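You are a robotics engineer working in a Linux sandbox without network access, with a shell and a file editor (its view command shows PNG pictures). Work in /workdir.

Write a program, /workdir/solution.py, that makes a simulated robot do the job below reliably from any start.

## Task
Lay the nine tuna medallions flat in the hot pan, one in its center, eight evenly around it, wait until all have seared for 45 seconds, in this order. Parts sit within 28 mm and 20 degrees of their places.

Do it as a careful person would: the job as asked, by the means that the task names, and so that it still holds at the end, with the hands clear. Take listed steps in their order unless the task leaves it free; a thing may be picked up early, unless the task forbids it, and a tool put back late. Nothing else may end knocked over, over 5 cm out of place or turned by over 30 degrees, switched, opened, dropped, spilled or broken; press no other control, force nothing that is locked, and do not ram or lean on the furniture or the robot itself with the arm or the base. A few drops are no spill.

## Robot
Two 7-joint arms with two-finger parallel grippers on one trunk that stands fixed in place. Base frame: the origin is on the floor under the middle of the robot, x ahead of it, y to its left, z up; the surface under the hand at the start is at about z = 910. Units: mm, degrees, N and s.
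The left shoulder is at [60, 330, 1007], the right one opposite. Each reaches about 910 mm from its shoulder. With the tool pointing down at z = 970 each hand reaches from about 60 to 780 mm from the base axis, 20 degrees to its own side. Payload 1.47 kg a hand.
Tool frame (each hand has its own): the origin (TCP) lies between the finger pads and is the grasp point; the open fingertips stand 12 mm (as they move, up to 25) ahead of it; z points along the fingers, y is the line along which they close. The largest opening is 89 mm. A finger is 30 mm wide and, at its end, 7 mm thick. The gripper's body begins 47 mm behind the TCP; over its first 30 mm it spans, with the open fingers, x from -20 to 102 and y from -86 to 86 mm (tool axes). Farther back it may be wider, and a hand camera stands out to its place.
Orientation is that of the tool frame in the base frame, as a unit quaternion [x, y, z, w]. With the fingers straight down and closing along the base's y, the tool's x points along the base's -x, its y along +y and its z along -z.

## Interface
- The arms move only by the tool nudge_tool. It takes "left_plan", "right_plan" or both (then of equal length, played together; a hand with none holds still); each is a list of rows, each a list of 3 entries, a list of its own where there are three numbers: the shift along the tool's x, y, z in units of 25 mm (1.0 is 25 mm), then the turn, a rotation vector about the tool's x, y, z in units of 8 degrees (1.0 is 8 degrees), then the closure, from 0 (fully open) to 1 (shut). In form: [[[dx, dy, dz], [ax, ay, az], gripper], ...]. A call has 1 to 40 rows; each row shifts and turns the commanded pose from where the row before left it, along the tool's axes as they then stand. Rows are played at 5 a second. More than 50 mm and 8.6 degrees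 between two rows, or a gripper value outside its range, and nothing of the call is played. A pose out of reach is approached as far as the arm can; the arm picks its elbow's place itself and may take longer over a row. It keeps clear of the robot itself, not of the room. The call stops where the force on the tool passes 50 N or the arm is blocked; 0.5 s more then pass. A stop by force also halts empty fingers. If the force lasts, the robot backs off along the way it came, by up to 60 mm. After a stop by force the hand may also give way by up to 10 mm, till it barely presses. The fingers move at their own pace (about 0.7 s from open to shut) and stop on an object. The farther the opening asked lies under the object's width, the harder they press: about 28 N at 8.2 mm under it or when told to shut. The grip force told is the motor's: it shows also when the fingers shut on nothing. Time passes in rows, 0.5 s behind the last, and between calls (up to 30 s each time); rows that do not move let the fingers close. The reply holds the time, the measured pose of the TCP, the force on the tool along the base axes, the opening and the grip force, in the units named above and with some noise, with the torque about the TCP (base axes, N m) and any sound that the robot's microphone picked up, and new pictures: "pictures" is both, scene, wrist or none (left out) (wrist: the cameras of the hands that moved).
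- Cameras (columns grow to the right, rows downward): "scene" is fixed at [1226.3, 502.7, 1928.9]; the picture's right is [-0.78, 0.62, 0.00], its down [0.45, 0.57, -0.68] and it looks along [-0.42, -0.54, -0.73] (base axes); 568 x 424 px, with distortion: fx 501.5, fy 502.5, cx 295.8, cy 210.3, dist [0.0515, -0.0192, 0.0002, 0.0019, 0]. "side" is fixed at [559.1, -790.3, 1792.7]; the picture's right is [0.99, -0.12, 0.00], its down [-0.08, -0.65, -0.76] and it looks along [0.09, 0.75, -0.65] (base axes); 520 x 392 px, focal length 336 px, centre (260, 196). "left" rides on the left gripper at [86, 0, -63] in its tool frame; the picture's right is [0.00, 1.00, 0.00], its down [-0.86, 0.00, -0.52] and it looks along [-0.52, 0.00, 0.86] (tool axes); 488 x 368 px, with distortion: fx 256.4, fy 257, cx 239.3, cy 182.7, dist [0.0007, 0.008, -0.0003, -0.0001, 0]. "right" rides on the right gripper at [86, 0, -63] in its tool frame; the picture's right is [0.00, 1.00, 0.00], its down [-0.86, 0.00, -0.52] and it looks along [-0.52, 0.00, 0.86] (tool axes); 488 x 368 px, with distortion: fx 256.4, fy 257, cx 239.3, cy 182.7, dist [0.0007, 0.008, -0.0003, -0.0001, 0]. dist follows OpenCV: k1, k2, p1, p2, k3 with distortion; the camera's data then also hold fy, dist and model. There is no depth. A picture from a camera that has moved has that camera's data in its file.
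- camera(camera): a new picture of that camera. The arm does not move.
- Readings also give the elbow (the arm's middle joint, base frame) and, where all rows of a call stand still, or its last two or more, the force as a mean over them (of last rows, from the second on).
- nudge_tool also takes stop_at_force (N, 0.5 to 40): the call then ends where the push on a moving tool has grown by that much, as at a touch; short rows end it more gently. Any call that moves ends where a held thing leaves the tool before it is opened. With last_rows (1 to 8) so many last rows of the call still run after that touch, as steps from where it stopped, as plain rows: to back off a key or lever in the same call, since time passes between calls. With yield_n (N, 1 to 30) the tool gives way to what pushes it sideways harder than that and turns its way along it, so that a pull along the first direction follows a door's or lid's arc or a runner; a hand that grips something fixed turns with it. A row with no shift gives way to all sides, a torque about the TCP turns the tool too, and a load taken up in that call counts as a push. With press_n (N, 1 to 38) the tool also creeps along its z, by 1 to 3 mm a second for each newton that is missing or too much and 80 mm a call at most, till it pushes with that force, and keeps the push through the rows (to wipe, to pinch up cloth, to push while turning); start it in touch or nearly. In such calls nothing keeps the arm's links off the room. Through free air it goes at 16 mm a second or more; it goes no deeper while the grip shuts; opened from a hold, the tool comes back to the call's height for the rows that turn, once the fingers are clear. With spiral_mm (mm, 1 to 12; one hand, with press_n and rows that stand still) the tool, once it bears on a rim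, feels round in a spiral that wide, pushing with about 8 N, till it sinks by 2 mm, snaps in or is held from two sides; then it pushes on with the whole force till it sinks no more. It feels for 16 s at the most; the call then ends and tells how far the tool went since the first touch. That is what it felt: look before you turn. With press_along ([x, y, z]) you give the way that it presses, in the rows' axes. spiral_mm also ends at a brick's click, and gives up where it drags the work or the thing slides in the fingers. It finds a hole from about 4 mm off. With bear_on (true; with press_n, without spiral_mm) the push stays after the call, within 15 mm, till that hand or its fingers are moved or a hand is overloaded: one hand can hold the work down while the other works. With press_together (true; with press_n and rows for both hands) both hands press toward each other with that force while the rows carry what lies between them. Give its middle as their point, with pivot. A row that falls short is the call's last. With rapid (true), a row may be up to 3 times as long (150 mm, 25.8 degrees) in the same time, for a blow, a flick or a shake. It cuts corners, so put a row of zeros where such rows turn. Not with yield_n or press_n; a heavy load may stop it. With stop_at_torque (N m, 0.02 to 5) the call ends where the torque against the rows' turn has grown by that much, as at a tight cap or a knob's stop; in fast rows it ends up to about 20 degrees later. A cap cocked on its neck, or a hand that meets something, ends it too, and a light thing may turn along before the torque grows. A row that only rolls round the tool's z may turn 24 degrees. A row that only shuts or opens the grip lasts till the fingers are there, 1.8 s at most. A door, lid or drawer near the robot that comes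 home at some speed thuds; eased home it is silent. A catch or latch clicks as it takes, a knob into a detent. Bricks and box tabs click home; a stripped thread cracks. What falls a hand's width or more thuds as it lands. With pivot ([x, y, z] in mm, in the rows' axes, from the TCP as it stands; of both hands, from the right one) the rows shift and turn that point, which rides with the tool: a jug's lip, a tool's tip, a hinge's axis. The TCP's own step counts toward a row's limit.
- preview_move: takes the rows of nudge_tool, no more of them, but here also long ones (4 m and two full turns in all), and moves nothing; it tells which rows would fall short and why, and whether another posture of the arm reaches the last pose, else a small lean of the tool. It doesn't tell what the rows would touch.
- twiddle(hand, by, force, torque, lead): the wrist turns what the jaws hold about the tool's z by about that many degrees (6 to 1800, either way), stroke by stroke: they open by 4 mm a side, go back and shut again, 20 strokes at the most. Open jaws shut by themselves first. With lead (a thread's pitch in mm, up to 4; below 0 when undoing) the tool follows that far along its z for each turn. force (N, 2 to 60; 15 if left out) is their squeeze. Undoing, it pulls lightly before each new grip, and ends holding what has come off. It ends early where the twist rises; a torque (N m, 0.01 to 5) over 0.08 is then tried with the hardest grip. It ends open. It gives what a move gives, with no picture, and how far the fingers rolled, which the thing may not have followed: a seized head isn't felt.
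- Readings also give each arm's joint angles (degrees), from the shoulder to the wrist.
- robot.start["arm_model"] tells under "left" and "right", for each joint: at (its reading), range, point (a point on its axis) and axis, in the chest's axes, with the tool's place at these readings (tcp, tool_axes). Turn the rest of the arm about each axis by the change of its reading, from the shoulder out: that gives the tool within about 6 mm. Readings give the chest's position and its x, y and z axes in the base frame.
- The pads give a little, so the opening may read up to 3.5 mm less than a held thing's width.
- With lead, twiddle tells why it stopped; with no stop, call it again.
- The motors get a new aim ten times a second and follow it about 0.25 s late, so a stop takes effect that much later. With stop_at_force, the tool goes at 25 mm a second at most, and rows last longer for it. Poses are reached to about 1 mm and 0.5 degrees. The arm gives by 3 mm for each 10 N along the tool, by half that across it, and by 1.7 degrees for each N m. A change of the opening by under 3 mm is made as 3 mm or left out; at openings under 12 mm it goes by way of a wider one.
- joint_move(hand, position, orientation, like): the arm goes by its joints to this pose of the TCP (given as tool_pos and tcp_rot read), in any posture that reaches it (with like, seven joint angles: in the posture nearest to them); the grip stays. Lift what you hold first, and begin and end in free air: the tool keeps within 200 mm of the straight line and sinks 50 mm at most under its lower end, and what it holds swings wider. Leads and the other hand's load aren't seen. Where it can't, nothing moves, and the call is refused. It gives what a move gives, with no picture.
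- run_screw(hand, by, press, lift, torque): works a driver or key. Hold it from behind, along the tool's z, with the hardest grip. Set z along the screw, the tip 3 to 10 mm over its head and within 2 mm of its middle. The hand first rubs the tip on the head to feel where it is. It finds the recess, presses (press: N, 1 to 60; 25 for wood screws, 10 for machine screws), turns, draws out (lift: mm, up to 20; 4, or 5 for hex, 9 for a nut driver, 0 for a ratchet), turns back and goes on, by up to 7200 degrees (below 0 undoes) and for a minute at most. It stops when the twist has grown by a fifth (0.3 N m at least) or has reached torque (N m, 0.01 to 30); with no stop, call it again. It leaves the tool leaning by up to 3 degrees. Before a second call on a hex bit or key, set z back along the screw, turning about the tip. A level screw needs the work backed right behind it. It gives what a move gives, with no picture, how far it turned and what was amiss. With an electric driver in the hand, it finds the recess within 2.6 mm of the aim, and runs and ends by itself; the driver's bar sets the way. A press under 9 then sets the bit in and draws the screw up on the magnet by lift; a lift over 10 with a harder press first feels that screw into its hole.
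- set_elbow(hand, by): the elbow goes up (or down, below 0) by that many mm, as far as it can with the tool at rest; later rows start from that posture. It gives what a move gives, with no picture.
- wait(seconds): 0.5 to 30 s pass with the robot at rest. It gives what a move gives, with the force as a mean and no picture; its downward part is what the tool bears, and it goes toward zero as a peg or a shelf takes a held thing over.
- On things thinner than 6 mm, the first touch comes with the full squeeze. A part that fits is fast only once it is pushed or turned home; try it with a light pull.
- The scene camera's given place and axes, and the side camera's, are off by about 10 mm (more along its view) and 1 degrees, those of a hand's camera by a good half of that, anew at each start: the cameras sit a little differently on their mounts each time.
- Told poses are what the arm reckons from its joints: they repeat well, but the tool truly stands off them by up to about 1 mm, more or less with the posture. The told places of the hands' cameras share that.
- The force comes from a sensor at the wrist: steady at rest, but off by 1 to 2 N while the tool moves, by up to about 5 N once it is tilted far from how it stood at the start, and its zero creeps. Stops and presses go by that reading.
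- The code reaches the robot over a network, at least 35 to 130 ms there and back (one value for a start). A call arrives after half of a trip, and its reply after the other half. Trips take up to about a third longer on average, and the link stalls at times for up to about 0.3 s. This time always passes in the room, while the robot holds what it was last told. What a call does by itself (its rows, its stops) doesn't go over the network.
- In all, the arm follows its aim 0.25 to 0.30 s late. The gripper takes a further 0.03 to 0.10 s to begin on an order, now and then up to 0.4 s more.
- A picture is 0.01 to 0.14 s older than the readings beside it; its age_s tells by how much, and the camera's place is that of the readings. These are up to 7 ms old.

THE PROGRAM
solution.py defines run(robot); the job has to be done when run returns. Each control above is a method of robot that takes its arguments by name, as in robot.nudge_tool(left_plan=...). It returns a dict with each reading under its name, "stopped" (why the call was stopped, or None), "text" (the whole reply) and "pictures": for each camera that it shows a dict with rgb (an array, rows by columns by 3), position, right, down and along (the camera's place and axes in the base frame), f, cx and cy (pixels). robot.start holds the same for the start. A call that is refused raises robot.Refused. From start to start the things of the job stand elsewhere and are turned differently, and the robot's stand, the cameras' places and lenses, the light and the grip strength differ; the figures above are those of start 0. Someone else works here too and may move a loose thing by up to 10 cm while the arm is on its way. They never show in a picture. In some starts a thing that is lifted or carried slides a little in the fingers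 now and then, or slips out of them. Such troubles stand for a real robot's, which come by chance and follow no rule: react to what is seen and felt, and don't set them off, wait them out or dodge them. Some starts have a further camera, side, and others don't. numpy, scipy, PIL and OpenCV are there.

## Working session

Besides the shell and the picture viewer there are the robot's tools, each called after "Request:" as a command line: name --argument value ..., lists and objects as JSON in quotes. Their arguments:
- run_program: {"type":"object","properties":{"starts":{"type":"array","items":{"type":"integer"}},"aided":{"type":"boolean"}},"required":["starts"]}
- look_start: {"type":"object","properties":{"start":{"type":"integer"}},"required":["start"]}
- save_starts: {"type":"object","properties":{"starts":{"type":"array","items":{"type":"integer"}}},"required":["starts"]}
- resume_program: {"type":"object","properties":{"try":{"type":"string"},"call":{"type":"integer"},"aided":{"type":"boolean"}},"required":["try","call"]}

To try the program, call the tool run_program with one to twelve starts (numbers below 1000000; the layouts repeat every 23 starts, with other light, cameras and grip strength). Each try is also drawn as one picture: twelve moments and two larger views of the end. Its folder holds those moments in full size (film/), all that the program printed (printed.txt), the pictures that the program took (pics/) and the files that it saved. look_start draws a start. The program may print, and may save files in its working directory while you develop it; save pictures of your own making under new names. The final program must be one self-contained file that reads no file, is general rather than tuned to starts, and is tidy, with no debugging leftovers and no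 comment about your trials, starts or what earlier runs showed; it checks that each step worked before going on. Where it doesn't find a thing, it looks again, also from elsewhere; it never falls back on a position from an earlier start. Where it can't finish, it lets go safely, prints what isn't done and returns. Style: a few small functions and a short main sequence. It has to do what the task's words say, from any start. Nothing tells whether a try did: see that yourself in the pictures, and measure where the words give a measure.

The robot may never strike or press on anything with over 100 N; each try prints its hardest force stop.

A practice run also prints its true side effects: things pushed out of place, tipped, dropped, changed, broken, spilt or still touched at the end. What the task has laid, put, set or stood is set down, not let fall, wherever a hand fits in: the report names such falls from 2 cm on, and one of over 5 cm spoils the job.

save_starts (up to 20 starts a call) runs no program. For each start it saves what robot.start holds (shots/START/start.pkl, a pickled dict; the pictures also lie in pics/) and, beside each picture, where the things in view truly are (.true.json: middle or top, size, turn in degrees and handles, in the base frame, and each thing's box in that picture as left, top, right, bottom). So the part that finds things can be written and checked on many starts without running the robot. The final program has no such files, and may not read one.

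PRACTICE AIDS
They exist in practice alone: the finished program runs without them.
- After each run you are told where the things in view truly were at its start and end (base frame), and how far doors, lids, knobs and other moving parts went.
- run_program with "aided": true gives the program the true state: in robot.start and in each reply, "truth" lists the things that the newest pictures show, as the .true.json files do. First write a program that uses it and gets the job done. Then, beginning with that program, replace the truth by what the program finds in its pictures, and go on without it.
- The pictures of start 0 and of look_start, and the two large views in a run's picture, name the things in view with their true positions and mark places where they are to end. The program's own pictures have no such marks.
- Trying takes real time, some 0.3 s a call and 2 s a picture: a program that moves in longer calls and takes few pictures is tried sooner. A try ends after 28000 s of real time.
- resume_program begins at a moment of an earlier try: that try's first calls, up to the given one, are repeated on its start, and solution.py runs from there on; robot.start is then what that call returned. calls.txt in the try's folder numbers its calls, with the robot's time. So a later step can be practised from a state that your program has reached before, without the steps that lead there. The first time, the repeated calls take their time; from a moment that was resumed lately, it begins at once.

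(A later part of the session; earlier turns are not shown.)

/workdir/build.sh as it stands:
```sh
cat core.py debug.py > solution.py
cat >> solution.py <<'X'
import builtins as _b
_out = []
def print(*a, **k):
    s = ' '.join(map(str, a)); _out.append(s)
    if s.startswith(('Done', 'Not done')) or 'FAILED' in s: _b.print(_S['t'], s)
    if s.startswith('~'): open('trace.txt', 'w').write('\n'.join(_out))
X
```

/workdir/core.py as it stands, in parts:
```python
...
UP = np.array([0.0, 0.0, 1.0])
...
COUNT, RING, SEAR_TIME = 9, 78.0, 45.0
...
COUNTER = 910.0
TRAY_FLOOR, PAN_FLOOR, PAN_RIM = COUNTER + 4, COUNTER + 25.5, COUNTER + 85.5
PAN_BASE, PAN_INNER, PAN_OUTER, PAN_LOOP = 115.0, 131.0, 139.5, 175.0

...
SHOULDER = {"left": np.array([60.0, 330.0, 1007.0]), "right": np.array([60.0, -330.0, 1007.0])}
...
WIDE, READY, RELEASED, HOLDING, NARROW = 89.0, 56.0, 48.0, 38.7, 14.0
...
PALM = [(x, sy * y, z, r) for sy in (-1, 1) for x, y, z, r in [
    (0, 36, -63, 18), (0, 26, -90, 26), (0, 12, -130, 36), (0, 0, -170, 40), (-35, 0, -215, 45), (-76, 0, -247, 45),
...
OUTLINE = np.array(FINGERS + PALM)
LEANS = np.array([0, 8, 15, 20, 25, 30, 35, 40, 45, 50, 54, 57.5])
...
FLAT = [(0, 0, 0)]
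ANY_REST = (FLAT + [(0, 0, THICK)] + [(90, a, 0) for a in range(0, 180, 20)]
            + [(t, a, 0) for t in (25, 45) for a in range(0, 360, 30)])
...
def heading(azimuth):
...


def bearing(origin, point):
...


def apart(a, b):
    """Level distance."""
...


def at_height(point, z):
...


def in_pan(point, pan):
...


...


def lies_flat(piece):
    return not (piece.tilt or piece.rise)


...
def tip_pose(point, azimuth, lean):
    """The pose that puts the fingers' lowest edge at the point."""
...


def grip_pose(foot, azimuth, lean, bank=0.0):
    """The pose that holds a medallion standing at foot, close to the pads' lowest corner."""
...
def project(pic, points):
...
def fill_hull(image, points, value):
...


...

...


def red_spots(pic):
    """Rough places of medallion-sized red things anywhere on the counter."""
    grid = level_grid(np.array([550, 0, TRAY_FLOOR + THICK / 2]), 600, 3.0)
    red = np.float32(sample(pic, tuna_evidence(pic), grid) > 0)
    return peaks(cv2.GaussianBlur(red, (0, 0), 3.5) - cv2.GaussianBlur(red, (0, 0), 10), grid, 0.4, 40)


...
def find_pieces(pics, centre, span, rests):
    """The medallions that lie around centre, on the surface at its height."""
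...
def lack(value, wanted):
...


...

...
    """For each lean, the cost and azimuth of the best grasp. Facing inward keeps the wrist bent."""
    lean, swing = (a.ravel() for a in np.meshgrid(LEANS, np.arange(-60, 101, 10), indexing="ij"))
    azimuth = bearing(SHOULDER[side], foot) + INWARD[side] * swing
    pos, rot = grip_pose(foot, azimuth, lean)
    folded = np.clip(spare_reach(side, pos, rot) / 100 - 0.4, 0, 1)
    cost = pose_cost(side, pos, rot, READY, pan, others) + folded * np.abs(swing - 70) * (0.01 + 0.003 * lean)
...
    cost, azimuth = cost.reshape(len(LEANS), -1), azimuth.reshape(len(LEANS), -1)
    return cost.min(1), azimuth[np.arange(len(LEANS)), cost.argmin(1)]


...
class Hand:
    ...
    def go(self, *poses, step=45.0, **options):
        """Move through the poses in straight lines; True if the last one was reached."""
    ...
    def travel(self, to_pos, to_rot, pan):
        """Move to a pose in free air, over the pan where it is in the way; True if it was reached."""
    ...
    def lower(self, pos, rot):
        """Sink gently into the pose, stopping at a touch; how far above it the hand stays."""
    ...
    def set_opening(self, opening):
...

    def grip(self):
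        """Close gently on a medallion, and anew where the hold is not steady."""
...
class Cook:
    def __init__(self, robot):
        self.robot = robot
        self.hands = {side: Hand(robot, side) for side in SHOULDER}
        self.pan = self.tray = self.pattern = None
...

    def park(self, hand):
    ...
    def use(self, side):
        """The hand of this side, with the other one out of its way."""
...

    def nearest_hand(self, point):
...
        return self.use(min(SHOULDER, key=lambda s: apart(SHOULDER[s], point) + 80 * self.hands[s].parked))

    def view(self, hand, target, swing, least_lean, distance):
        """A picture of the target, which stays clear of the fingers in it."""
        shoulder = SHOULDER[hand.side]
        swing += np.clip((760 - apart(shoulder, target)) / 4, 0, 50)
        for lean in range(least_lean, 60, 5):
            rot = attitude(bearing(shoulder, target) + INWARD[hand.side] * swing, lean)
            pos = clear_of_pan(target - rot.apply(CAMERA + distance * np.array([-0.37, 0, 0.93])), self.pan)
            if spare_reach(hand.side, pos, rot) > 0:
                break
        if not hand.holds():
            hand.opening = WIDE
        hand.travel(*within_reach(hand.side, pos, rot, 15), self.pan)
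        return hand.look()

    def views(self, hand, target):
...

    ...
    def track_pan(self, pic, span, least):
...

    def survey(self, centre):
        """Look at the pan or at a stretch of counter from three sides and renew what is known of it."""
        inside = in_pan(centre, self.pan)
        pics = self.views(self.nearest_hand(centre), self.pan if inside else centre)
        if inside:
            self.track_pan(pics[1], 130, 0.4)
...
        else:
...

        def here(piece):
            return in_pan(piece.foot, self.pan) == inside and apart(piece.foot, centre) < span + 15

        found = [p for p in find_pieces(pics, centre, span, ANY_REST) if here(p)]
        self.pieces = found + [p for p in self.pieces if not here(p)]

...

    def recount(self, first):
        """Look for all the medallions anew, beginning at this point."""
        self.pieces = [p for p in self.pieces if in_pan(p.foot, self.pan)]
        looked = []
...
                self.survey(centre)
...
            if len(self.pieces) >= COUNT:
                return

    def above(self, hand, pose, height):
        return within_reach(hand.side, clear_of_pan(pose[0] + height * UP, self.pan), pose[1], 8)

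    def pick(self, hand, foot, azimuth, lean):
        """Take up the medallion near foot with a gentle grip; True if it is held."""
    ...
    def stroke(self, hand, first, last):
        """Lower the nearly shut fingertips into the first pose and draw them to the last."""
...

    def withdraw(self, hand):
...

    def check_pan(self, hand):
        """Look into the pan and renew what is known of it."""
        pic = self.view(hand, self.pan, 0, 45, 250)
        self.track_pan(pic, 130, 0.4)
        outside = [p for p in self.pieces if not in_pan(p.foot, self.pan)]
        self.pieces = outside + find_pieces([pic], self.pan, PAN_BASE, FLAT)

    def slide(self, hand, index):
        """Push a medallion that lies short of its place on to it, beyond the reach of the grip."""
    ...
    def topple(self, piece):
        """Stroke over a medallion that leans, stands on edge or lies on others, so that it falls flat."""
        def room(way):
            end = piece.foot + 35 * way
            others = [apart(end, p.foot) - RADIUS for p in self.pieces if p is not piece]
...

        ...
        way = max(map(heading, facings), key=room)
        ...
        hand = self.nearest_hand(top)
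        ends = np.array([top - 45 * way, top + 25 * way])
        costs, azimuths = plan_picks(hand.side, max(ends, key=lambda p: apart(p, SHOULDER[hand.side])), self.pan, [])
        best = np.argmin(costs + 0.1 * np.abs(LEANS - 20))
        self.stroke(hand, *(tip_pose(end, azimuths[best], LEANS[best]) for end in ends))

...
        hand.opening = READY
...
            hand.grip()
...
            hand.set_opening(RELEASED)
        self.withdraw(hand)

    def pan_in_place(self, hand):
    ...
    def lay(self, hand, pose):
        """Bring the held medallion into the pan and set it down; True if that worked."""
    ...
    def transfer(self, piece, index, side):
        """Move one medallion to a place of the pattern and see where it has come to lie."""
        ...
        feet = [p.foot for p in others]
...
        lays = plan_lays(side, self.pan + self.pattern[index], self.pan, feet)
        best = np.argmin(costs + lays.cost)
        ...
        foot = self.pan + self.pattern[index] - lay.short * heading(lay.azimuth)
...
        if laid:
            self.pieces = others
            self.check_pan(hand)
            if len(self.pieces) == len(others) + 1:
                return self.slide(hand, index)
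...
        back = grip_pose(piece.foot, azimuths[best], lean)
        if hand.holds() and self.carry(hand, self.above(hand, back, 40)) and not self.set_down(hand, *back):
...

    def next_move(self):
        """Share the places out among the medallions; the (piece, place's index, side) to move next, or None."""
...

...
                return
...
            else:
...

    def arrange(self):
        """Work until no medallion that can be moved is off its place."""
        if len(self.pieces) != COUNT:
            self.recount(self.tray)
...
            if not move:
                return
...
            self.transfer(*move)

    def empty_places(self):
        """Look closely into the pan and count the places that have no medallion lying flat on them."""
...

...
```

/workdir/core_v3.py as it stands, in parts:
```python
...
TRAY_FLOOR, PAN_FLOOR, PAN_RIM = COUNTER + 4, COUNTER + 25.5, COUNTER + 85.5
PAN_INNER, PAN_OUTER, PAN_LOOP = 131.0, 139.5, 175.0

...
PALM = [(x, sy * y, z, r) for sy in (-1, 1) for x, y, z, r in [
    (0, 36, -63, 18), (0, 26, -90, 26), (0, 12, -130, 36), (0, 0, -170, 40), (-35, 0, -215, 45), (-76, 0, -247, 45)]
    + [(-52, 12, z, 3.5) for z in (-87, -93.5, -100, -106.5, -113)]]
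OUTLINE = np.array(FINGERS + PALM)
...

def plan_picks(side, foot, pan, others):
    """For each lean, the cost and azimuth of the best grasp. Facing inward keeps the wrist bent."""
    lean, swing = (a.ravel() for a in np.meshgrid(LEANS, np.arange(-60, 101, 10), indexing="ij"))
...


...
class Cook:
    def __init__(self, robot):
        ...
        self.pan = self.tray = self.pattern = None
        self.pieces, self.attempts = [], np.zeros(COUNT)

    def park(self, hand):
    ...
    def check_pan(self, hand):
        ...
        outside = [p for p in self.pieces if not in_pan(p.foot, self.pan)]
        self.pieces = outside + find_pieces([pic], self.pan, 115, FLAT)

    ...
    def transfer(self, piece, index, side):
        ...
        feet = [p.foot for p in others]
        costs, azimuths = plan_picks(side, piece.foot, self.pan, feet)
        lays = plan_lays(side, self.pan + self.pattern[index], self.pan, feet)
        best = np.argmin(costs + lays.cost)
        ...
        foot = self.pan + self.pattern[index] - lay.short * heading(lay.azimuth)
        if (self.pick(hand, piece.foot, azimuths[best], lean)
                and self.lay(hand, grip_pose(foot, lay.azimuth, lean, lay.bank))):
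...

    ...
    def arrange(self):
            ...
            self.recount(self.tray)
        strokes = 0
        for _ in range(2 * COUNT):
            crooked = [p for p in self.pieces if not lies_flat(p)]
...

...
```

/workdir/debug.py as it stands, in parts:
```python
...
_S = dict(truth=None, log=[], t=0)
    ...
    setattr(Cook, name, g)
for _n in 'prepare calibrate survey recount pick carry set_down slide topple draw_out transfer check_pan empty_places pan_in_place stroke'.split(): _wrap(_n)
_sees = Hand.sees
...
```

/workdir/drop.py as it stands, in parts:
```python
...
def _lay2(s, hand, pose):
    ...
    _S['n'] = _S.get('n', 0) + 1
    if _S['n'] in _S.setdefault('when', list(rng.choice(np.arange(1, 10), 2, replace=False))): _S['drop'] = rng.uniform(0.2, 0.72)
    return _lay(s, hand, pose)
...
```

```bash
cd /workdir; python - <<'X'
s=open('core.py').read()
def rep(a,b):
    global s
    assert s.count(a)==1,(s.count(a),a)
    s=s.replace(a,b)
def between(a,b,new):
    global s
    i=s.index(a); j=s.index(b,i) if b else len(s)
    s=s[:i]+new+s[j:]
rep('''(-35, 0, -215, 45), (-76, 0, -247, 45)]
    + [(-52,''','''(-35, 0, -215, 45), (-76, 0, -247, 45),
    (35, 12, -62, 15), (60, 12, -62, 15), (86, 12, -63, 18)] + [(-52,''')
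rep('''def lies_flat(piece):''','''def beside_pan(point, pan):
    """Outside the pan, but too close to its rim and loop handle to be reached from above."""
    return PAN_INNER <= apart(point, pan) < PAN_LOOP + 35


def lies_flat(piece):''')
rep('''def red_spots(pic):''','''def without_pan(pic, pan):
    """The picture with no evidence where the pan hides the counter."""
    circle = heading(np.arange(0, 360, 10))
    outline = np.vstack([at_height(pan, PAN_RIM) + (PAN_OUTER + 2) * circle, pan + PAN_BASE * circle])
    return dict(pic, evidence=fill_hull(pic["evidence"].copy(), project(pic, outline), 0))


def red_spots(pic):''')
rep('PAN_INNER, PAN_OUTER, PAN_LOOP = 131.0','PAN_BASE, PAN_INNER, PAN_OUTER, PAN_LOOP = 115.0, 131.0')
rep('''def plan_picks(side, foot, pan, others):
    """For each lean, the cost and azimuth of the best grasp. Facing inward keeps the wrist bent."""''','''def plan_picks(side, foot, pan, others, avoid=()):
    """For each lean, the cost and azimuth of the best grasp. Facing inward keeps the wrist bent."""''')
rep('''    cost, azimuth = cost.reshape(len(LEANS), -1)''','''    for failed in avoid:
        cost += 0.1 * lack(np.abs((azimuth - failed + 90) % 180 - 90), 50)
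    cost, azimuth = cost.reshape(len(LEANS), -1)''')
rep('''        self.pieces, self.attempts = [], np.zeros(COUNT)
''','''        self.pieces, self.failed_picks = [], []
        self.attempts, self.moves_left = np.zeros(COUNT), 3 * COUNT
''')
between('    def nearest_hand(','    def view(','''    def nearest_hand(self, point):
        """The hand that comes to the point most easily, and not across the pan."""
        if not in_pan(point, self.pan):
            point = point + lack(apart(point, self.pan), 450) * heading(bearing(self.pan, point))
        return self.use(min(SHOULDER, key=lambda s: apart(SHOULDER[s], point) + 80 * self.hands[s].parked))

''')
between('    def survey(','    def above(','''    def survey(self, centre):
        """Look at the pan or at a stretch of counter from three sides and renew what is known of it."""
        inside = in_pan(centre, self.pan)
        pics = self.views(self.nearest_hand(centre), self.pan if inside else centre)
        if inside:
            self.track_pan(pics[1], 130, 0.4)
            centre, span = self.pan, PAN_BASE
        else:
            pics = [without_pan(pic, self.pan) for pic in pics]
            centre, span = at_height(centre, TRAY_FLOOR), 170

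        def here(piece):
            return in_pan(piece.foot, self.pan) == inside and apart(piece.foot, centre) < span + 15

        found = [p for p in find_pieces(pics, centre, span, ANY_REST) if here(p)]
        self.pieces = found + [p for p in self.pieces if not here(p)]

    def hiding_places(self, first):
        """Where missing medallions may lie, the likeliest places first."""
        yield from (first, self.tray, self.pan)
        towards = bearing(self.pan, self.tray)
        yield self.pan + 210 * heading(towards)
        for name in sorted(self.robot.start["pictures"], reverse=True):
            spots = red_spots(self.robot.camera(camera=name)["pictures"][name])
            yield from [spot for spot in sorted(spots, key=lambda spot: apart(spot, first))
                        if apart(spot, self.pan) > PAN_INNER and all(apart(spot, p.foot) > 40 for p in self.pieces)][:2]
        for turn in (-55, 55):
            yield self.pan + 210 * heading(towards + turn)

    def recount(self, first):
        """Look for all the medallions anew, beginning at this point."""
        self.pieces = [p for p in self.pieces if in_pan(p.foot, self.pan)]
        looked = []
        for place in self.hiding_places(first):
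            centre = self.pan if in_pan(place, self.pan) else at_height(place, TRAY_FLOOR)
            if all(apart(centre, spot) > 60 for spot in looked):
                self.survey(centre)
                looked.append(centre)
            if len(self.pieces) >= COUNT:
                return

''')
rep('find_pieces([pic], self.pan, 115, FLAT)','find_pieces([pic], self.pan, PAN_BASE, FLAT)')
rep('''        self.stroke(hand, *(tip_pose(end, azimuths[best], LEANS[best]) for end in ends))
        self.recount(piece.foot)
''','''        self.stroke(hand, *(tip_pose(end, azimuths[best], LEANS[best]) for end in ends))

    def draw_out(self, piece, swing):
        """Reach under the pan's rim for a medallion that has fallen there, and bring it into the open."""
        hand, azimuth = self.nearest_hand(piece.foot), bearing(piece.foot, self.pan) + swing
        foot = at_height(piece.foot, COUNTER + 2)
        clear = foot - lack(apart(foot, self.pan), PAN_LOOP + 52) * heading(azimuth)
        inner, outer = grip_pose(foot, azimuth, 55.0), grip_pose(clear + 2 * UP, azimuth, 55.0)
        hand.opening = READY
        if hand.travel(*self.above(hand, outer, 60), self.pan) and hand.lower(*outer) < 6:
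            hand.go(inner, step=5, stop_at_force=3)
            hand.grip()
            hand.go(outer, step=5, stop_at_force=5)
            hand.set_opening(RELEASED)
        self.withdraw(hand)
''')
rep('''        costs, azimuths = plan_picks(side, piece.foot, self.pan, feet)
''','''        avoid = [azimuth for foot, azimuth in self.failed_picks if apart(foot, piece.foot) < 12]
        costs, azimuths = plan_picks(side, piece.foot, self.pan, feet, avoid)
''')
between('        if (self.pick(hand, piece.foot','        back = grip_pose(','''        picked = self.pick(hand, piece.foot, azimuths[best], lean)
        laid = picked and self.lay(hand, grip_pose(foot, lay.azimuth, lean, lay.bank))
        self.attempts[index] += laid or in_pan(piece.foot, self.pan)
        if laid:
            self.pieces = others
            self.check_pan(hand)
            if len(self.pieces) == len(others) + 1:
                return self.slide(hand, index)
        elif not picked:
            self.failed_picks.append((piece.foot, azimuths[best]))
''')
between('        strokes = 0\n','    def empty_places(','''        swings = [0, -20, 20]
        while self.moves_left > 0:
            self.moves_left -= 1
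            stray = next((p for p in self.pieces if beside_pan(p.foot, self.pan) or not lies_flat(p)), None)
            if stray and swings:
                swing = swings.pop(0)
                self.draw_out(stray, swing) if beside_pan(stray.foot, self.pan) else self.topple(stray)
                self.recount(stray.foot)
                continue
            move, swings = self.next_move(), [0, -20, 20]
            if not move:
                return
            self.transfer(*move)

''')
between('    def arrange(','    def empty_places(','''    def right_strays(self):
        """Bring medallions that have fallen awkwardly to where they can be gripped."""
        for swing in (0, -20, 20):
            strays = [p for p in self.pieces if beside_pan(p.foot, self.pan) or not lies_flat(p)]
            if not strays or self.moves_left <= COUNT:
                return
            self.moves_left -= 1
            if beside_pan(strays[0].foot, self.pan):
                self.draw_out(strays[0], swing)
            else:
                self.topple(strays[0])
            self.recount(strays[0].foot)

    def arrange(self):
        """Work until no medallion that can be moved is off its place."""
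        if len(self.pieces) != COUNT:
            self.recount(self.tray)
        while self.moves_left:
            self.right_strays()
            move = self.next_move()
            if not move:
                return
            self.moves_left -= 1
            self.transfer(*move)

''')
open('core.py','w').write(s)
d=open('debug.py').read()
d=d.replace("slide topple transfer","slide topple draw_out transfer")
open('debug.py','w').write(d)
d=open('drop.py').read()
d=d.replace("3, replace=False))): _S['drop'] = rng.uniform(0, 1)","2, replace=False))): _S['drop'] = rng.uniform(0.2, 0.72)")
open('drop.py','w').write(d)
X
sh build.sh; cat drop.py >> solution.py; python -c "import solution"; awk 'length>120' core.py
```

```text
    (35, 12, -62, 15), (60, 12, -62, 15), (86, 12, -63, 18)] + [(-52, 12, z, 3.5) for z in (-87, -93.5, -100, -106.5, -113)]]
```

Request:
run_program --starts '[24,39,42,31,25,37]' --aided true

```text
start 24: the program ran to its end; ended at 391 s after 220 calls; force stops 0; side effects: none; picture: runs/021_start24/film.png
truly, at the start (base frame, mm): tuna medallion middle [443.0, 11.0, 925.0], turned 84.0 degrees; tuna medallion middle [450.0, 87.0, 925.0], turned 124.0 degrees; tuna medallion middle [458.0, 162.0, 925.0], turned 164.0 degrees; tuna medallion middle [371.0, 19.0, 925.0], turned -156.0 degrees; tuna medallion middle [379.0, 94.0, 925.0], turned -116.0 degrees; tuna medallion middle [387.0, 170.0, 925.0], turned -76.0 degrees; tuna medallion middle [299.0, 26.0, 925.0], turned -36.0 degrees; tuna medallion middle [307.0, 102.0, 925.0], turned 4.0 degrees; tuna medallion middle [315.0, 177.0, 925.0], turned 44.0 degrees; saute pan middle [942.0, 156.0, 993.0], turned 38.0 degrees; medallion tray middle [379.0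, 94.0, 915.0], turned 84.0 degrees; tongs middle [610.0, -215.0, 925.0], turned 94.0 degrees; turner middle [570.0, 100.0, 920.0], turned -84.0 degrees
truly, at the end (base frame, mm): tuna medallion middle [855.0, 21.0, 947.0], turned 164.0 degrees; tuna medallion middle [872.0, 173.0, 947.0], turned -148.0 degrees; tuna medallion middle [864.0, 96.0, 947.0], turned -119.0 degrees; tuna medallion middle [942.0, 86.0, 947.0], turned 16.0 degrees; tuna medallion middle [802.0, 49.0, 947.0], turned -10.0 degrees; tuna medallion middle [926.0, 143.0, 947.0], turned 23.0 degrees; tuna medallion middle [913.0, 36.0, 947.0], turned 71.0 degrees; tuna medallion middle [783.0, 107.0, 947.0], turned 107.0 degrees; tuna medallion middle [814.0, 158.0, 947.0], turned 131.0 degrees; saute pan middle [942.0, 156.0, 993.0], turned 38.0 degrees; timer dial middle [580.0, -474.0, 941.0], turned to 0.0 degrees (shut 0.0, open 240.0); timer start button middle [596.0, -529.0, 934.0], slid to -0.0 (shut 0.0, open 2.0); kitchen timer middle [580.0, -500.0, 921.0], turned 90.0 degrees; pilot igniter button middle [708.0, -375.0, 923.0], slid to -0.0 (shut 0.0, open 5.0); tongs middle [610.0, -215.0, 925.0], turned 94.0 degrees
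truly, parts that move: timer dial turns from 0 (shut) to 240 (open) degrees: 0 at the start, 0 to 0 on the way, 0 at the end; timer start button slides from 0 (shut) to 2 (open) mm: -0 at the start, -0 to -0 on the way, -0 at the end; pilot igniter button slides from 0 (shut) to 5 (open) mm: -0 at the start, -0 to -0 on the way, -0 at the end; oven temperature dial turns from 0 (shut) to 260 (open) degrees: 0 at the start, 0 to 0 on the way, 0 at the end
49.8 INJECTED DROP FAILED [ 633.3   61.5 1042.7]
49.8 < carry FAILED
131.8 < pick FAILED
157.7 INJECTED DROP FAILED [ 724.7   65.1 1049.7]
157.7 < carry FAILED
391.2 Done: all 9 medallions lie in their places and have seared for 45 s.
391.2 Done? worst 4.6 tilt 0

start 39: the program ran to its end; ended at 442 s after 237 calls; force stops 0; side effects: none; picture: runs/021_start39/film.png
truly, at the start (base frame, mm): tuna medallion middle [464.0, -128.0, 925.0], turned 91.0 degrees; tuna medallion middle [463.0, -52.0, 925.0], turned 131.0 degrees; tuna medallion middle [461.0, 24.0, 925.0], turned 171.0 degrees; tuna medallion middle [392.0, -130.0, 925.0], turned -149.0 degrees; tuna medallion middle [391.0, -54.0, 925.0], turned -109.0 degrees; tuna medallion middle [389.0, 22.0, 925.0], turned -69.0 degrees; tuna medallion middle [320.0, -131.0, 925.0], turned -29.0 degrees; tuna medallion middle [319.0, -55.0, 925.0], turned 11.0 degrees; tuna medallion middle [317.0, 21.0, 925.0], turned 51.0 degrees; saute pan middle [942.0, -44.0, 993.0], turned 38.0 degrees; medallion tray middle [391.0, -54.0, 915.0], turned 91.0 degrees; turner middle [570.0, -100.0, 920.0], turned -84.0 degrees; tongs middle [610.0, -415.0, 925.0], turned 94.0 degrees
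truly, at the end (base frame, mm): tuna medallion middle [930.0, -155.0, 947.0], turned -1.0 degrees; tuna medallion middle [786.0, -117.0, 947.0], turned 22.0 degrees; tuna medallion middle [940.0, -96.0, 947.0], turned 95.0 degrees; tuna medallion middle [802.0, -61.0, 947.0], turned 25.0 degrees; tuna medallion middle [816.0, -169.0, 947.0], turned -175.0 degrees; tuna medallion middle [863.0, -109.0, 947.0], turned -166.0 degrees; tuna medallion middle [916.0, -45.0, 947.0], turned -118.0 degrees; tuna medallion middle [855.0, -27.0, 947.0], turned -74.0 degrees; tuna medallion middle [875.0, -186.0, 947.0], turned -87.0 degrees; saute pan middle [942.0, -44.0, 993.0], turned 38.0 degrees; tongs middle [610.0, -415.0, 925.0], turned 94.0 degrees; timer dial middle [580.0, -674.0, 941.0], turned to 0.0 degrees (shut 0.0, open 240.0); kitchen timer middle [580.0, -700.0, 921.0], turned 90.0 degrees; timer start button middle [596.0, -729.0, 934.0], slid to -0.0 (shut 0.0, open 2.0); pilot igniter button middle [708.0, -575.0, 923.0], slid to -0.0 (shut 0.0, open 5.0)
truly, parts that move: timer dial turns from 0 (shut) to 240 (open) degrees: 0 at the start, 0 to 0 on the way, 0 at the end; timer start button slides from 0 (shut) to 2 (open) mm: -0 at the start, -0 to -0 on the way, -0 at the end; pilot igniter button slides from 0 (shut) to 5 (open) mm: -0 at the start, -0 to -0 on the way, -0 at the end; oven temperature dial turns from 0 (shut) to 260 (open) degrees: 0 at the start, 0 to 0 on the way, 0 at the end; oven mode dial turns from 0 (shut) to 270 (open) degrees: 0 at the start, 0 to 0 on the way, 0 at the end
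104.8 INJECTED DROP FAILED [ 734.2  -79.9 1050.1]
104.8 < carry FAILED
264.0 INJECTED DROP FAILED [ 679.8  -68.9 1051.4]
264.0 < carry FAILED
441.9 Done: all 9 medallions lie in their places and have seared for 45 s.
441.9 Done? worst 5.0 tilt 0

start 42: the program ran to its end; ended at 391 s after 192 calls; force stops 0; side effects: none; picture: runs/021_start42/film.png
truly, at the start (base frame, mm): tuna medallion middle [710.0, -144.0, 925.0], turned -178.0 degrees; tuna medallion middle [634.0, -147.0, 925.0], turned -138.0 degrees; tuna medallion middle [558.0, -151.0, 925.0], turned -98.0 degrees; tuna medallion middle [713.0, -216.0, 925.0], turned -58.0 degrees; tuna medallion middle [637.0, -219.0, 925.0], turned -18.0 degrees; tuna medallion middle [561.0, -223.0, 925.0], turned 22.0 degrees; tuna medallion middle [716.0, -288.0, 925.0], turned 62.0 degrees; tuna medallion middle [640.0, -291.0, 925.0], turned 102.0 degrees; tuna medallion middle [564.0, -295.0, 925.0], turned 142.0 degrees; saute pan middle [644.0, 342.0, 993.0], turned 128.0 degrees; turner middle [700.0, -30.0, 920.0], turned 6.0 degrees; burner grate middle [679.0, 257.0, 920.0], turned -180.0 degrees; drip bowl middle [679.0, 257.0, 893.0], turned 180.0 degrees
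truly, at the end (base frame, mm): tuna medallion middle [702.0, 267.0, 947.0], turned -165.0 degrees; tuna medallion middle [694.0, 188.0, 947.0], turned -166.0 degrees; tuna medallion middle [655.0, 328.0, 947.0], turned -149.0 degrees; tuna medallion middle [780.0, 257.0, 947.0], turned -43.0 degrees; tuna medallion middle [751.0, 206.0, 947.0], turned -5.0 degrees; tuna medallion middle [713.0, 345.0, 947.0], turned 87.0 degrees; tuna medallion middle [624.0, 273.0, 947.0], turned 41.0 degrees; tuna medallion middle [641.0, 220.0, 947.0], turned 109.0 degrees; tuna medallion middle [765.0, 314.0, 947.0], turned 173.0 degrees; saute pan middle [644.0, 342.0, 993.0], turned 128.0 degrees
truly, parts that move: right burner knob turns from 0 (shut) to 180 (open) degrees: 60 at the start, 60 to 60 on the way, 60 at the end
51.3 INJECTED DROP FAILED [ 680.6  108.4 1051.8]
51.3 < carry FAILED
236.4 INJECTED DROP FAILED [ 654.4  248.8 1051.3]
236.4 < carry FAILED
390.7 Done: all 9 medallions lie in their places and have seared for 45 s.
390.7 Done? worst 3.7 tilt 0

start 31: the program ran to its end; ended at 614 s after 320 calls; force stops 0; side effects: none; picture: runs/021_start31/film.png
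truly, at the start (base frame, mm): tuna medallion middle [714.0, -147.0, 925.0], turned -175.0 degrees; tuna medallion middle [639.0, -153.0, 925.0], turned -135.0 degrees; tuna medallion middle [563.0, -159.0, 925.0], turned -95.0 degrees; tuna medallion middle [720.0, -219.0, 925.0], turned -55.0 degrees; tuna medallion middle [645.0, -225.0, 925.0], turned -15.0 degrees; tuna medallion middle [569.0, -231.0, 925.0], turned 25.0 degrees; tuna medallion middle [726.0, -290.0, 925.0], turned 65.0 degrees; tuna medallion middle [650.0, -297.0, 925.0], turned 105.0 degrees; tuna medallion middle [575.0, -303.0, 925.0], turned 145.0 degrees; saute pan middle [644.0, 342.0, 993.0], turned 128.0 degrees
truly, at the end (base frame, mm): tuna medallion middle [715.0, 343.0, 947.0], turned -150.0 degrees; tuna medallion middle [694.0, 192.0, 947.0], turned -147.0 degrees; tuna medallion middle [657.0, 329.0, 947.0], turned -137.0 degrees; tuna medallion middle [702.0, 266.0, 947.0], turned -33.0 degrees; tuna medallion middle [749.0, 204.0, 947.0], turned 2.0 degrees; tuna medallion middle [632.0, 174.0, 957.0], turned -38.0 degrees; tuna medallion middle [638.0, 219.0, 947.0], turned 27.0 degrees; tuna medallion middle [778.0, 256.0, 947.0], turned 135.0 degrees; tuna medallion middle [765.0, 312.0, 947.0], turned 173.0 degrees; saute pan middle [645.0, 345.0, 993.0], turned 127.0 degrees
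truly, parts that move: oven mode dial turns from 0 (shut) to 270 (open) degrees: 0 at the start, 0 to 0 on the way, 0 at the end
172.3 INJECTED DROP FAILED [ 659.9   75.8 1050.6]
172.3 < carry FAILED
258.7 INJECTED DROP FAILED [ 651.   246.4 1050.5]
258.7 < carry FAILED
613.4 Not done: 1 of the 9 places in the pan have no medallion lying flat on them.
613.4 Done? worst 39.4 tilt 90

start 25: the program ran to its end; ended at 397 s after 215 calls; force stops 0; side effects: none; picture: runs/021_start25/film.png
truly, at the start (base frame, mm): tuna medallion middle [442.0, -108.0, 925.0], turned 83.0 degrees; tuna medallion middle [452.0, -33.0, 925.0], turned 123.0 degrees; tuna medallion middle [461.0, 42.0, 925.0], turned 163.0 degrees; tuna medallion middle [371.0, -99.0, 925.0], turned -157.0 degrees; tuna medallion middle [380.0, -24.0, 925.0], turned -117.0 degrees; tuna medallion middle [390.0, 51.0, 925.0], turned -77.0 degrees; tuna medallion middle [299.0, -90.0, 925.0], turned -37.0 degrees; tuna medallion middle [309.0, -15.0, 925.0], turned 3.0 degrees; tuna medallion middle [319.0, 61.0, 925.0], turned 43.0 degrees; saute pan middle [942.0, 56.0, 993.0], turned 38.0 degrees; medallion tray middle [380.0, -24.0, 915.0], turned 83.0 degrees
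truly, at the end (base frame, mm): tuna medallion middle [817.0, 58.0, 947.0], turned 171.0 degrees; tuna medallion middle [943.0, -15.0, 947.0], turned 42.0 degrees; tuna medallion middle [868.0, -6.0, 947.0], turned -114.0 degrees; tuna medallion middle [804.0, -52.0, 947.0], turned 137.0 degrees; tuna medallion middle [855.0, -84.0, 947.0], turned 156.0 degrees; tuna medallion middle [920.0, 42.0, 947.0], turned 15.0 degrees; tuna medallion middle [785.0, 10.0, 947.0], turned 93.0 degrees; tuna medallion middle [872.0, 63.0, 947.0], turned 130.0 degrees; tuna medallion middle [916.0, -67.0, 947.0], turned -75.0 degrees; saute pan middle [942.0, 56.0, 993.0], turned 38.0 degrees; timer dial middle [580.0, -574.0, 941.0], turned to 0.0 degrees (shut 0.0, open 240.0); kitchen timer middle [580.0, -600.0, 921.0], turned 90.0 degrees; tongs middle [610.0, -315.0, 925.0], turned 94.0 degrees; pilot igniter button middle [708.0, -475.0, 923.0], slid to -0.0 (shut 0.0, open 5.0)
truly, parts that move: timer dial turns from 0 (shut) to 240 (open) degrees: 0 at the start, 0 to 0 on the way, 0 at the end; timer start button slides from 0 (shut) to 2 (open) mm: -0 at the start, -0 to -0 on the way, -0 at the end; pilot igniter button slides from 0 (shut) to 5 (open) mm: -0 at the start, -0 to -0 on the way, -0 at the end
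42.8 < pick FAILED
85.3 INJECTED DROP FAILED [ 624.9   21.7 1035.8]
85.3 < carry FAILED
113.4 INJECTED DROP FAILED [ 619.5  -13.7 1030.5]
113.4 < carry FAILED
396.5 Done: all 9 medallions lie in their places and have seared for 45 s.
396.5 Done? worst 10.3 tilt 0

start 37: the program ran to its end; ended at 438 s after 227 calls; force stops 0; side effects: none; picture: runs/021_start37/film.png
truly, at the start (base frame, mm): tuna medallion middle [434.0, -82.0, 925.0], turned 90.0 degrees; tuna medallion middle [435.0, -6.0, 925.0], turned 130.0 degrees; tuna medallion middle [435.0, 70.0, 925.0], turned 170.0 degrees; tuna medallion middle [362.0, -82.0, 925.0], turned -150.0 degrees; tuna medallion middle [363.0, -6.0, 925.0], turned -110.0 degrees; tuna medallion middle [363.0, 70.0, 925.0], turned -70.0 degrees; tuna medallion middle [290.0, -82.0, 925.0], turned -30.0 degrees; tuna medallion middle [291.0, -6.0, 925.0], turned 10.0 degrees; tuna medallion middle [291.0, 70.0, 925.0], turned 50.0 degrees; saute pan middle [942.0, 6.0, 993.0], turned 38.0 degrees; medallion tray middle [363.0, -6.0, 915.0], turned 90.0 degrees; turner middle [570.0, -50.0, 920.0], turned -84.0 degrees; tongs middle [610.0, -365.0, 925.0], turned 94.0 degrees
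truly, at the end (base frame, mm): tuna medallion middle [943.0, -64.0, 947.0], turned 1.0 degrees; tuna medallion middle [876.0, 22.0, 947.0], turned 63.0 degrees; tuna medallion middle [927.0, -7.0, 947.0], turned 69.0 degrees; tuna medallion middle [801.0, -102.0, 947.0], turned 87.0 degrees; tuna medallion middle [786.0, -44.0, 947.0], turned 149.0 degrees; tuna medallion middle [818.0, 6.0, 947.0], turned -175.0 degrees; tuna medallion middle [854.0, -132.0, 947.0], turned -62.0 degrees; tuna medallion middle [914.0, -116.0, 947.0], turned -122.0 degrees; tuna medallion middle [867.0, -55.0, 947.0], turned -58.0 degrees; saute pan middle [942.0, 6.0, 993.0], turned 38.0 degrees; timer dial middle [580.0, -624.0, 941.0], turned to 0.0 degrees (shut 0.0, open 240.0); kitchen timer middle [580.0, -650.0, 921.0], turned 90.0 degrees; tongs middle [610.0, -365.0, 925.0], turned 94.0 degrees; timer start button middle [596.0, -679.0, 934.0], slid to -0.0 (shut 0.0, open 2.0); pilot igniter button middle [708.0, -525.0, 923.0], slid to -0.0 (shut 0.0, open 5.0)
truly, parts that move: timer dial turns from 0 (shut) to 240 (open) degrees: 0 at the start, 0 to 0 on the way, 0 at the end; timer start button slides from 0 (shut) to 2 (open) mm: -0 at the start, -0 to -0 on the way, -0 at the end; pilot igniter button slides from 0 (shut) to 5 (open) mm: -0 at the start, -0 to -0 on the way, -0 at the end; oven temperature dial turns from 0 (shut) to 260 (open) degrees: 0 at the start, 0 to 0 on the way, 0 at the end; oven mode dial turns from 0 (shut) to 270 (open) degrees: 0 at the start, 0 to 0 on the way, 0 at the end; left burner knob turns from 0 (shut) to 180 (open) degrees: 0 at the start, 0 to 0 on the way, 0 at the end
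71.5 INJECTED DROP FAILED [ 681.2  -46.7 1050.3]
71.5 < carry FAILED
101.0 INJECTED DROP FAILED [ 723.   -36.3 1051.3]
101.0 < carry FAILED
437.5 Done: all 9 medallions lie in their places and have seared for 45 s.
437.5 Done? worst 2.3 tilt 0
```

```bash
cd /workdir; cp core.py core_v4.py; grep -E '^> .*(topple|draw_out)' runs/021*/trace.txt | sed 's/runs.//; s/.trace.txt//' | cut -c1-100; awk -v t=258 '/^>/{if($2>=t)f=1} f{print; n++} n>50{exit}' runs/021_start31/trace.txt | sed -E 's/ q\[.*\] / /' | grep -v 'w88' | cut -c1-150; python pv.py v/s2.png 3 021_start31:262:264:266:560:562:564
```

```text
021_start31:> 279.1 topple 1: (651,163 ODD(0, 0, 22.0) e12 T90)
021_start31:> 312.9 topple 1: (626,162 ODD(45, 120, 0) e9 T90)
021_start31:> 347.8 topple 1: (626,163 ODD(45, 120, 0) e8 T90)
021_start31:> 405.0 draw_out 1: (627,153 e17 T90) 0
021_start31:> 459.2 topple 1: (623,166 ODD(45, 60, 0) e9 T90)
021_start31:> 478.1 topple 1: (624,168 ODD(45, 60, 0) e9 T90)
021_start31:> 505.5 topple 1: (625,167 ODD(45, 120, 0) e10 T90)
021_start31:> 524.4 topple 1: (625,167 ODD(45, 120, 0) e10 T90)
021_start37:> 115.4 draw_out 1: (690,36 e1 T180) 0
021_start39:> 119.5 draw_out 1: (673,-70 e3) 0
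021_start39:> 277.8 draw_out 1: (668,-63 e2) 0
> 258.7 recount [651.  246.4 914. ]
> 258.7 survey [703.  265.  935.5]
< survey pan [703.  266.  935.5] 8: (776,256 e3)(762,310 e4)(713,340 e2)(749,203 e3)(694,189 e3)(639,216 e1)(701,264 e2)(651,163 ODD(0, 0, 22.0) e12 T
> 266.0 survey [ 630.7 -231.2  914. ]
< survey pan [703.  266.  935.5] 9: (564,-159 e1)(776,256 e3)(762,310 e4)(713,340 e2)(749,203 e3)(694,189 e3)(639,216 e1)(701,264 e2)(651,163 ODD(0, 0
> 279.1 topple 1: (651,163 ODD(0, 0, 22.0) e12 T90)
> 281.9 stroke left  
    . 285.6 l 11 [ 685.1  190.1 1051.4] F[ 0.  -0.1 -0.1] w13.6 0.0 
    . 289.7 l 13 [684.1 187.8 995.4] F[-0.1  0.4  0.7] w13.3 0.1 
    . 292.9 l 18 [655.7 160.3 995.3] F[1.2 0.9 1.8] w14.0 0.2 STOP in row 13 (left hand): the force on the tool changed by as muc
    . 294.2 l 3 [ 656.2  159.6 1054.1] F[ 0.1  0.6 -0.3] w13.6 0.1 
> 294.2 recount [651.  163.  935.5]
> 294.2 survey [703.  266.  935.5]
< survey pan [701.  260.  935.5] 8: (762,306 e3)(775,251 e4)(746,199 e3)(713,336 e3)(637,214 e1)(700,261 e2)(693,187 e2)(626,162 ODD(45, 120, 0) e9 T9
> 300.4 survey [ 630.7 -231.2  914. ]
< survey pan [701.  260.  935.5] 9: (564,-159 e1)(762,306 e3)(775,251 e4)(746,199 e3)(713,336 e3)(637,214 e1)(700,261 e2)(693,187 e2)(626,162 ODD(45, 
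> 312.9 topple 1: (626,162 ODD(45, 120, 0) e9 T90)
> 319.8 stroke left  
    . 323.5 l 14 [ 650.1  122.6 1049.9] F[-0.8  0.2  0.2] w13.6 0.1 
    . 326.7 l 12 [ 646.7  121.2 1004.2] F[-0.5 -1.4  0.2] w13.6 0.2 STOP in row 12 (left hand): the force on the tool changed by as muc
    . 327.8 l 2 [ 647.1  121.2 1004.4] F[ 0.  -1.2  0.1] w13.6 0.6 STOP in row 2 (left hand): the force on the tool changed by as much
    . 329.2 l 3 [ 647.9  122.7 1064.5] F[-0.2  0.4  0.1] w13.6 0.2 
> 329.2 recount [626.  162.  935.5]
> 329.2 survey [701.  260.  935.5]
< survey pan [701.  261.  935.5] 8: (762,306 e3)(775,252 e3)(713,336 e3)(746,200 e3)(636,214 e2)(700,261 e2)(692,187 e3)(626,163 ODD(45, 120, 0) e8 T9
> 336.4 survey [ 630.7 -231.2  914. ]
< survey pan [701.  261.  935.5] 9: (564,-159 e1)(762,306 e3)(775,252 e3)(713,336 e3)(746,200 e3)(636,214 e2)(700,261 e2)(692,187 e3)(626,163 ODD(45, 
```

View /workdir/v/s2.png

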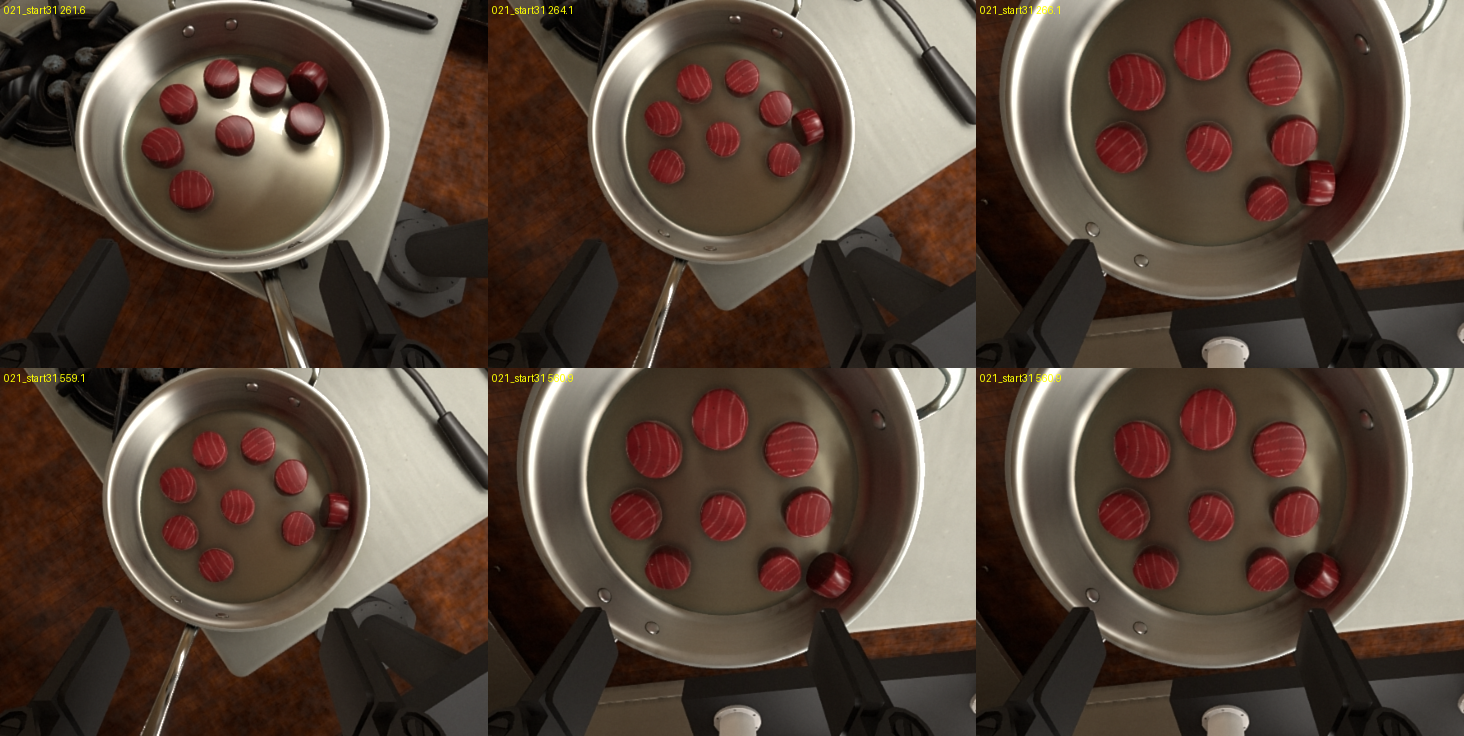

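```bash
cd /workdir; grep -E '^> .*(topple)' runs/020_start{21,24,31,36}/trace.txt | sed 's/runs.//; s/.trace.txt//' | cut -c1-100 | head -20; grep -hE '^< survey' runs/02[01]*/trace.txt | grep -oE '\([0-9-]+,[0-9-]+( ODD\([^)]*\))? e[0-9]+ T[0-9]+\)' | grep -v T180 | sort | uniq -c | sort -rn | head -30; grep -E ' (24[0-9]|25[0-9])\.[0-9] ' runs/021_start31/calls.txt | tail -3; grep -nE 'set_down' -A1 runs/021_start24/trace.txt | sed -n 7,14p | cut -c1-90
```

```text
020_start24:> 349.9 topple 1: (518,112 ODD(90, 0, 0) e1 T90)
020_start24:> 387.4 topple 1: (695,73 ODD(90, 100, 0) e1 T90)
      6 (625,167 ODD(45, 120, 0) e10 T90)
      4 (548,113 e2 T153)
      2 (698,68 e5 T90)
      2 (651,163 ODD(0, 0, 22.0) e12 T90)
      2 (626,163 ODD(45, 120, 0) e8 T90)
      2 (626,162 ODD(45, 120, 0) e9 T90)
      2 (625,162 ODD(45, 60, 0) e10 T90)
      2 (591,6 e2 T32)
      2 (590,6 e2 T32)
      2 (438,-6 e3 T40)
      1 (707,94 ODD(90, 120, 0) e1 T90)
      1 (695,73 ODD(90, 100, 0) e1 T90)
      1 (624,168 ODD(45, 60, 0) e9 T90)
      1 (623,166 ODD(45, 60, 0) e9 T90)
      1 (556,-42 e4 T29)
      1 (554,-42 e1 T29)
      1 (547,113 e1 T132)
      1 (546,116 e2 T153)
      1 (545,113 e1 T153)
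      1 (519,114 ODD(90, 0, 0) e1 T90)
      1 (518,112 ODD(90, 0, 0) e1 T90)
      1 (441,-5 ODD(45, 300, 0) e4 T40)
      1 (438,-9 e1 T40)
      1 (438,-7 e2 T40)
      1 (438,-6 ODD(25, 330, 0) e3 T40)
      1 (434,-2 e8 T40)
      1 (430,-132 ODD(45, 180, 0) e2 T45)
      1 (429,-132 ODD(45, 180, 0) e2 T45)
      1 (427,8 ODD(25, 300, 0) e1 T42)
      1 (426,9 e2 T42)
139 253.4 s nudge_tool
140 255.4 s nudge_tool
141 258.7 s nudge_tool
149:> 183.9 set_down left [901.   40.4 970.6] 
150-    . 188.5 l 18 [901.2  40.8 971.8] F[ 0.4 -0.6  0.9] w40.5 5.1 q[ 26  69 -17  40  13
--
169:> 204.9 set_down left [913.6 144.5 968.3] 
170-    . 209.3 l 19 [914.  143.9 969.5] F[ 0.5 -0.3  0.8] w40.5 2.7 q[ 32  68 -40  50  39
--
189:> 225.3 set_down left [851.5  25.4 972.6] 
190-    . 230.0 l 18 [852.   26.7 972.8] F[ 0.2 -0.7  0.6] w41.2 4.5 q[ 30  61 -29  45  57
```

```bash
cd /workdir; python - <<'X'
s=open('core.py').read()
def rep(a,b):
    global s
    assert s.count(a)==1,(s.count(a),a)
    s=s.replace(a,b)
rep('''(86, 12, -63, 18)] + [(-52,''','''(86, 12, -63, 18)]
    + [(-52,''')
rep('''        ends = np.array([top - 45 * way, top + 25 * way])
''','''        ends = [top - 45 * way, top + 25 * way]
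        if in_pan(top, self.pan):
            ends = [end + lack(PAN_BASE - 5, apart(end, self.pan)) * heading(bearing(end, self.pan)) for end in ends]
''')
open('core.py','w').write(s)
X
awk 'length>120' core.py; python -m pyflakes core.py 2>&1 | head; cp core.py solution.py; cp core.py core_v5.py; wc -l solution.py; ls runs/021_start24 runs/021_start24/film | head -40; cat > chk.py <<'X'
import sys,re,glob,json,numpy as np
from scipy.optimize import linear_sum_assignment
def worst(X,pan):
    def err(a):
        b=np.radians(a+np.arange(0,360,45)); P=pan+np.vstack([[0,0],78*np.c_[np.cos(b),np.sin(b)]])
        D=np.linalg.norm(X[:,None,:2]-P,axis=-1); return D[linear_sum_assignment(D)].max()
    a=min(np.arange(-22,23),key=err); return round(err(a),1),int(a),round(err(0),1)
X
```

```text
python3.13: No module named pyflakes
876 solution.py
runs/021_start24:
calls.txt
film
film.png
log.pkl
pics
printed.txt
solution.py
trace.txt

runs/021_start24/film:
00_0s.png
01_26s.png
02_46s.png
03_73s.png
04_96s.png
05_119s.png
06_148s.png
07_178s.png
08_222s.png
09_278s.png
10_329s.png
11_391s.png
```

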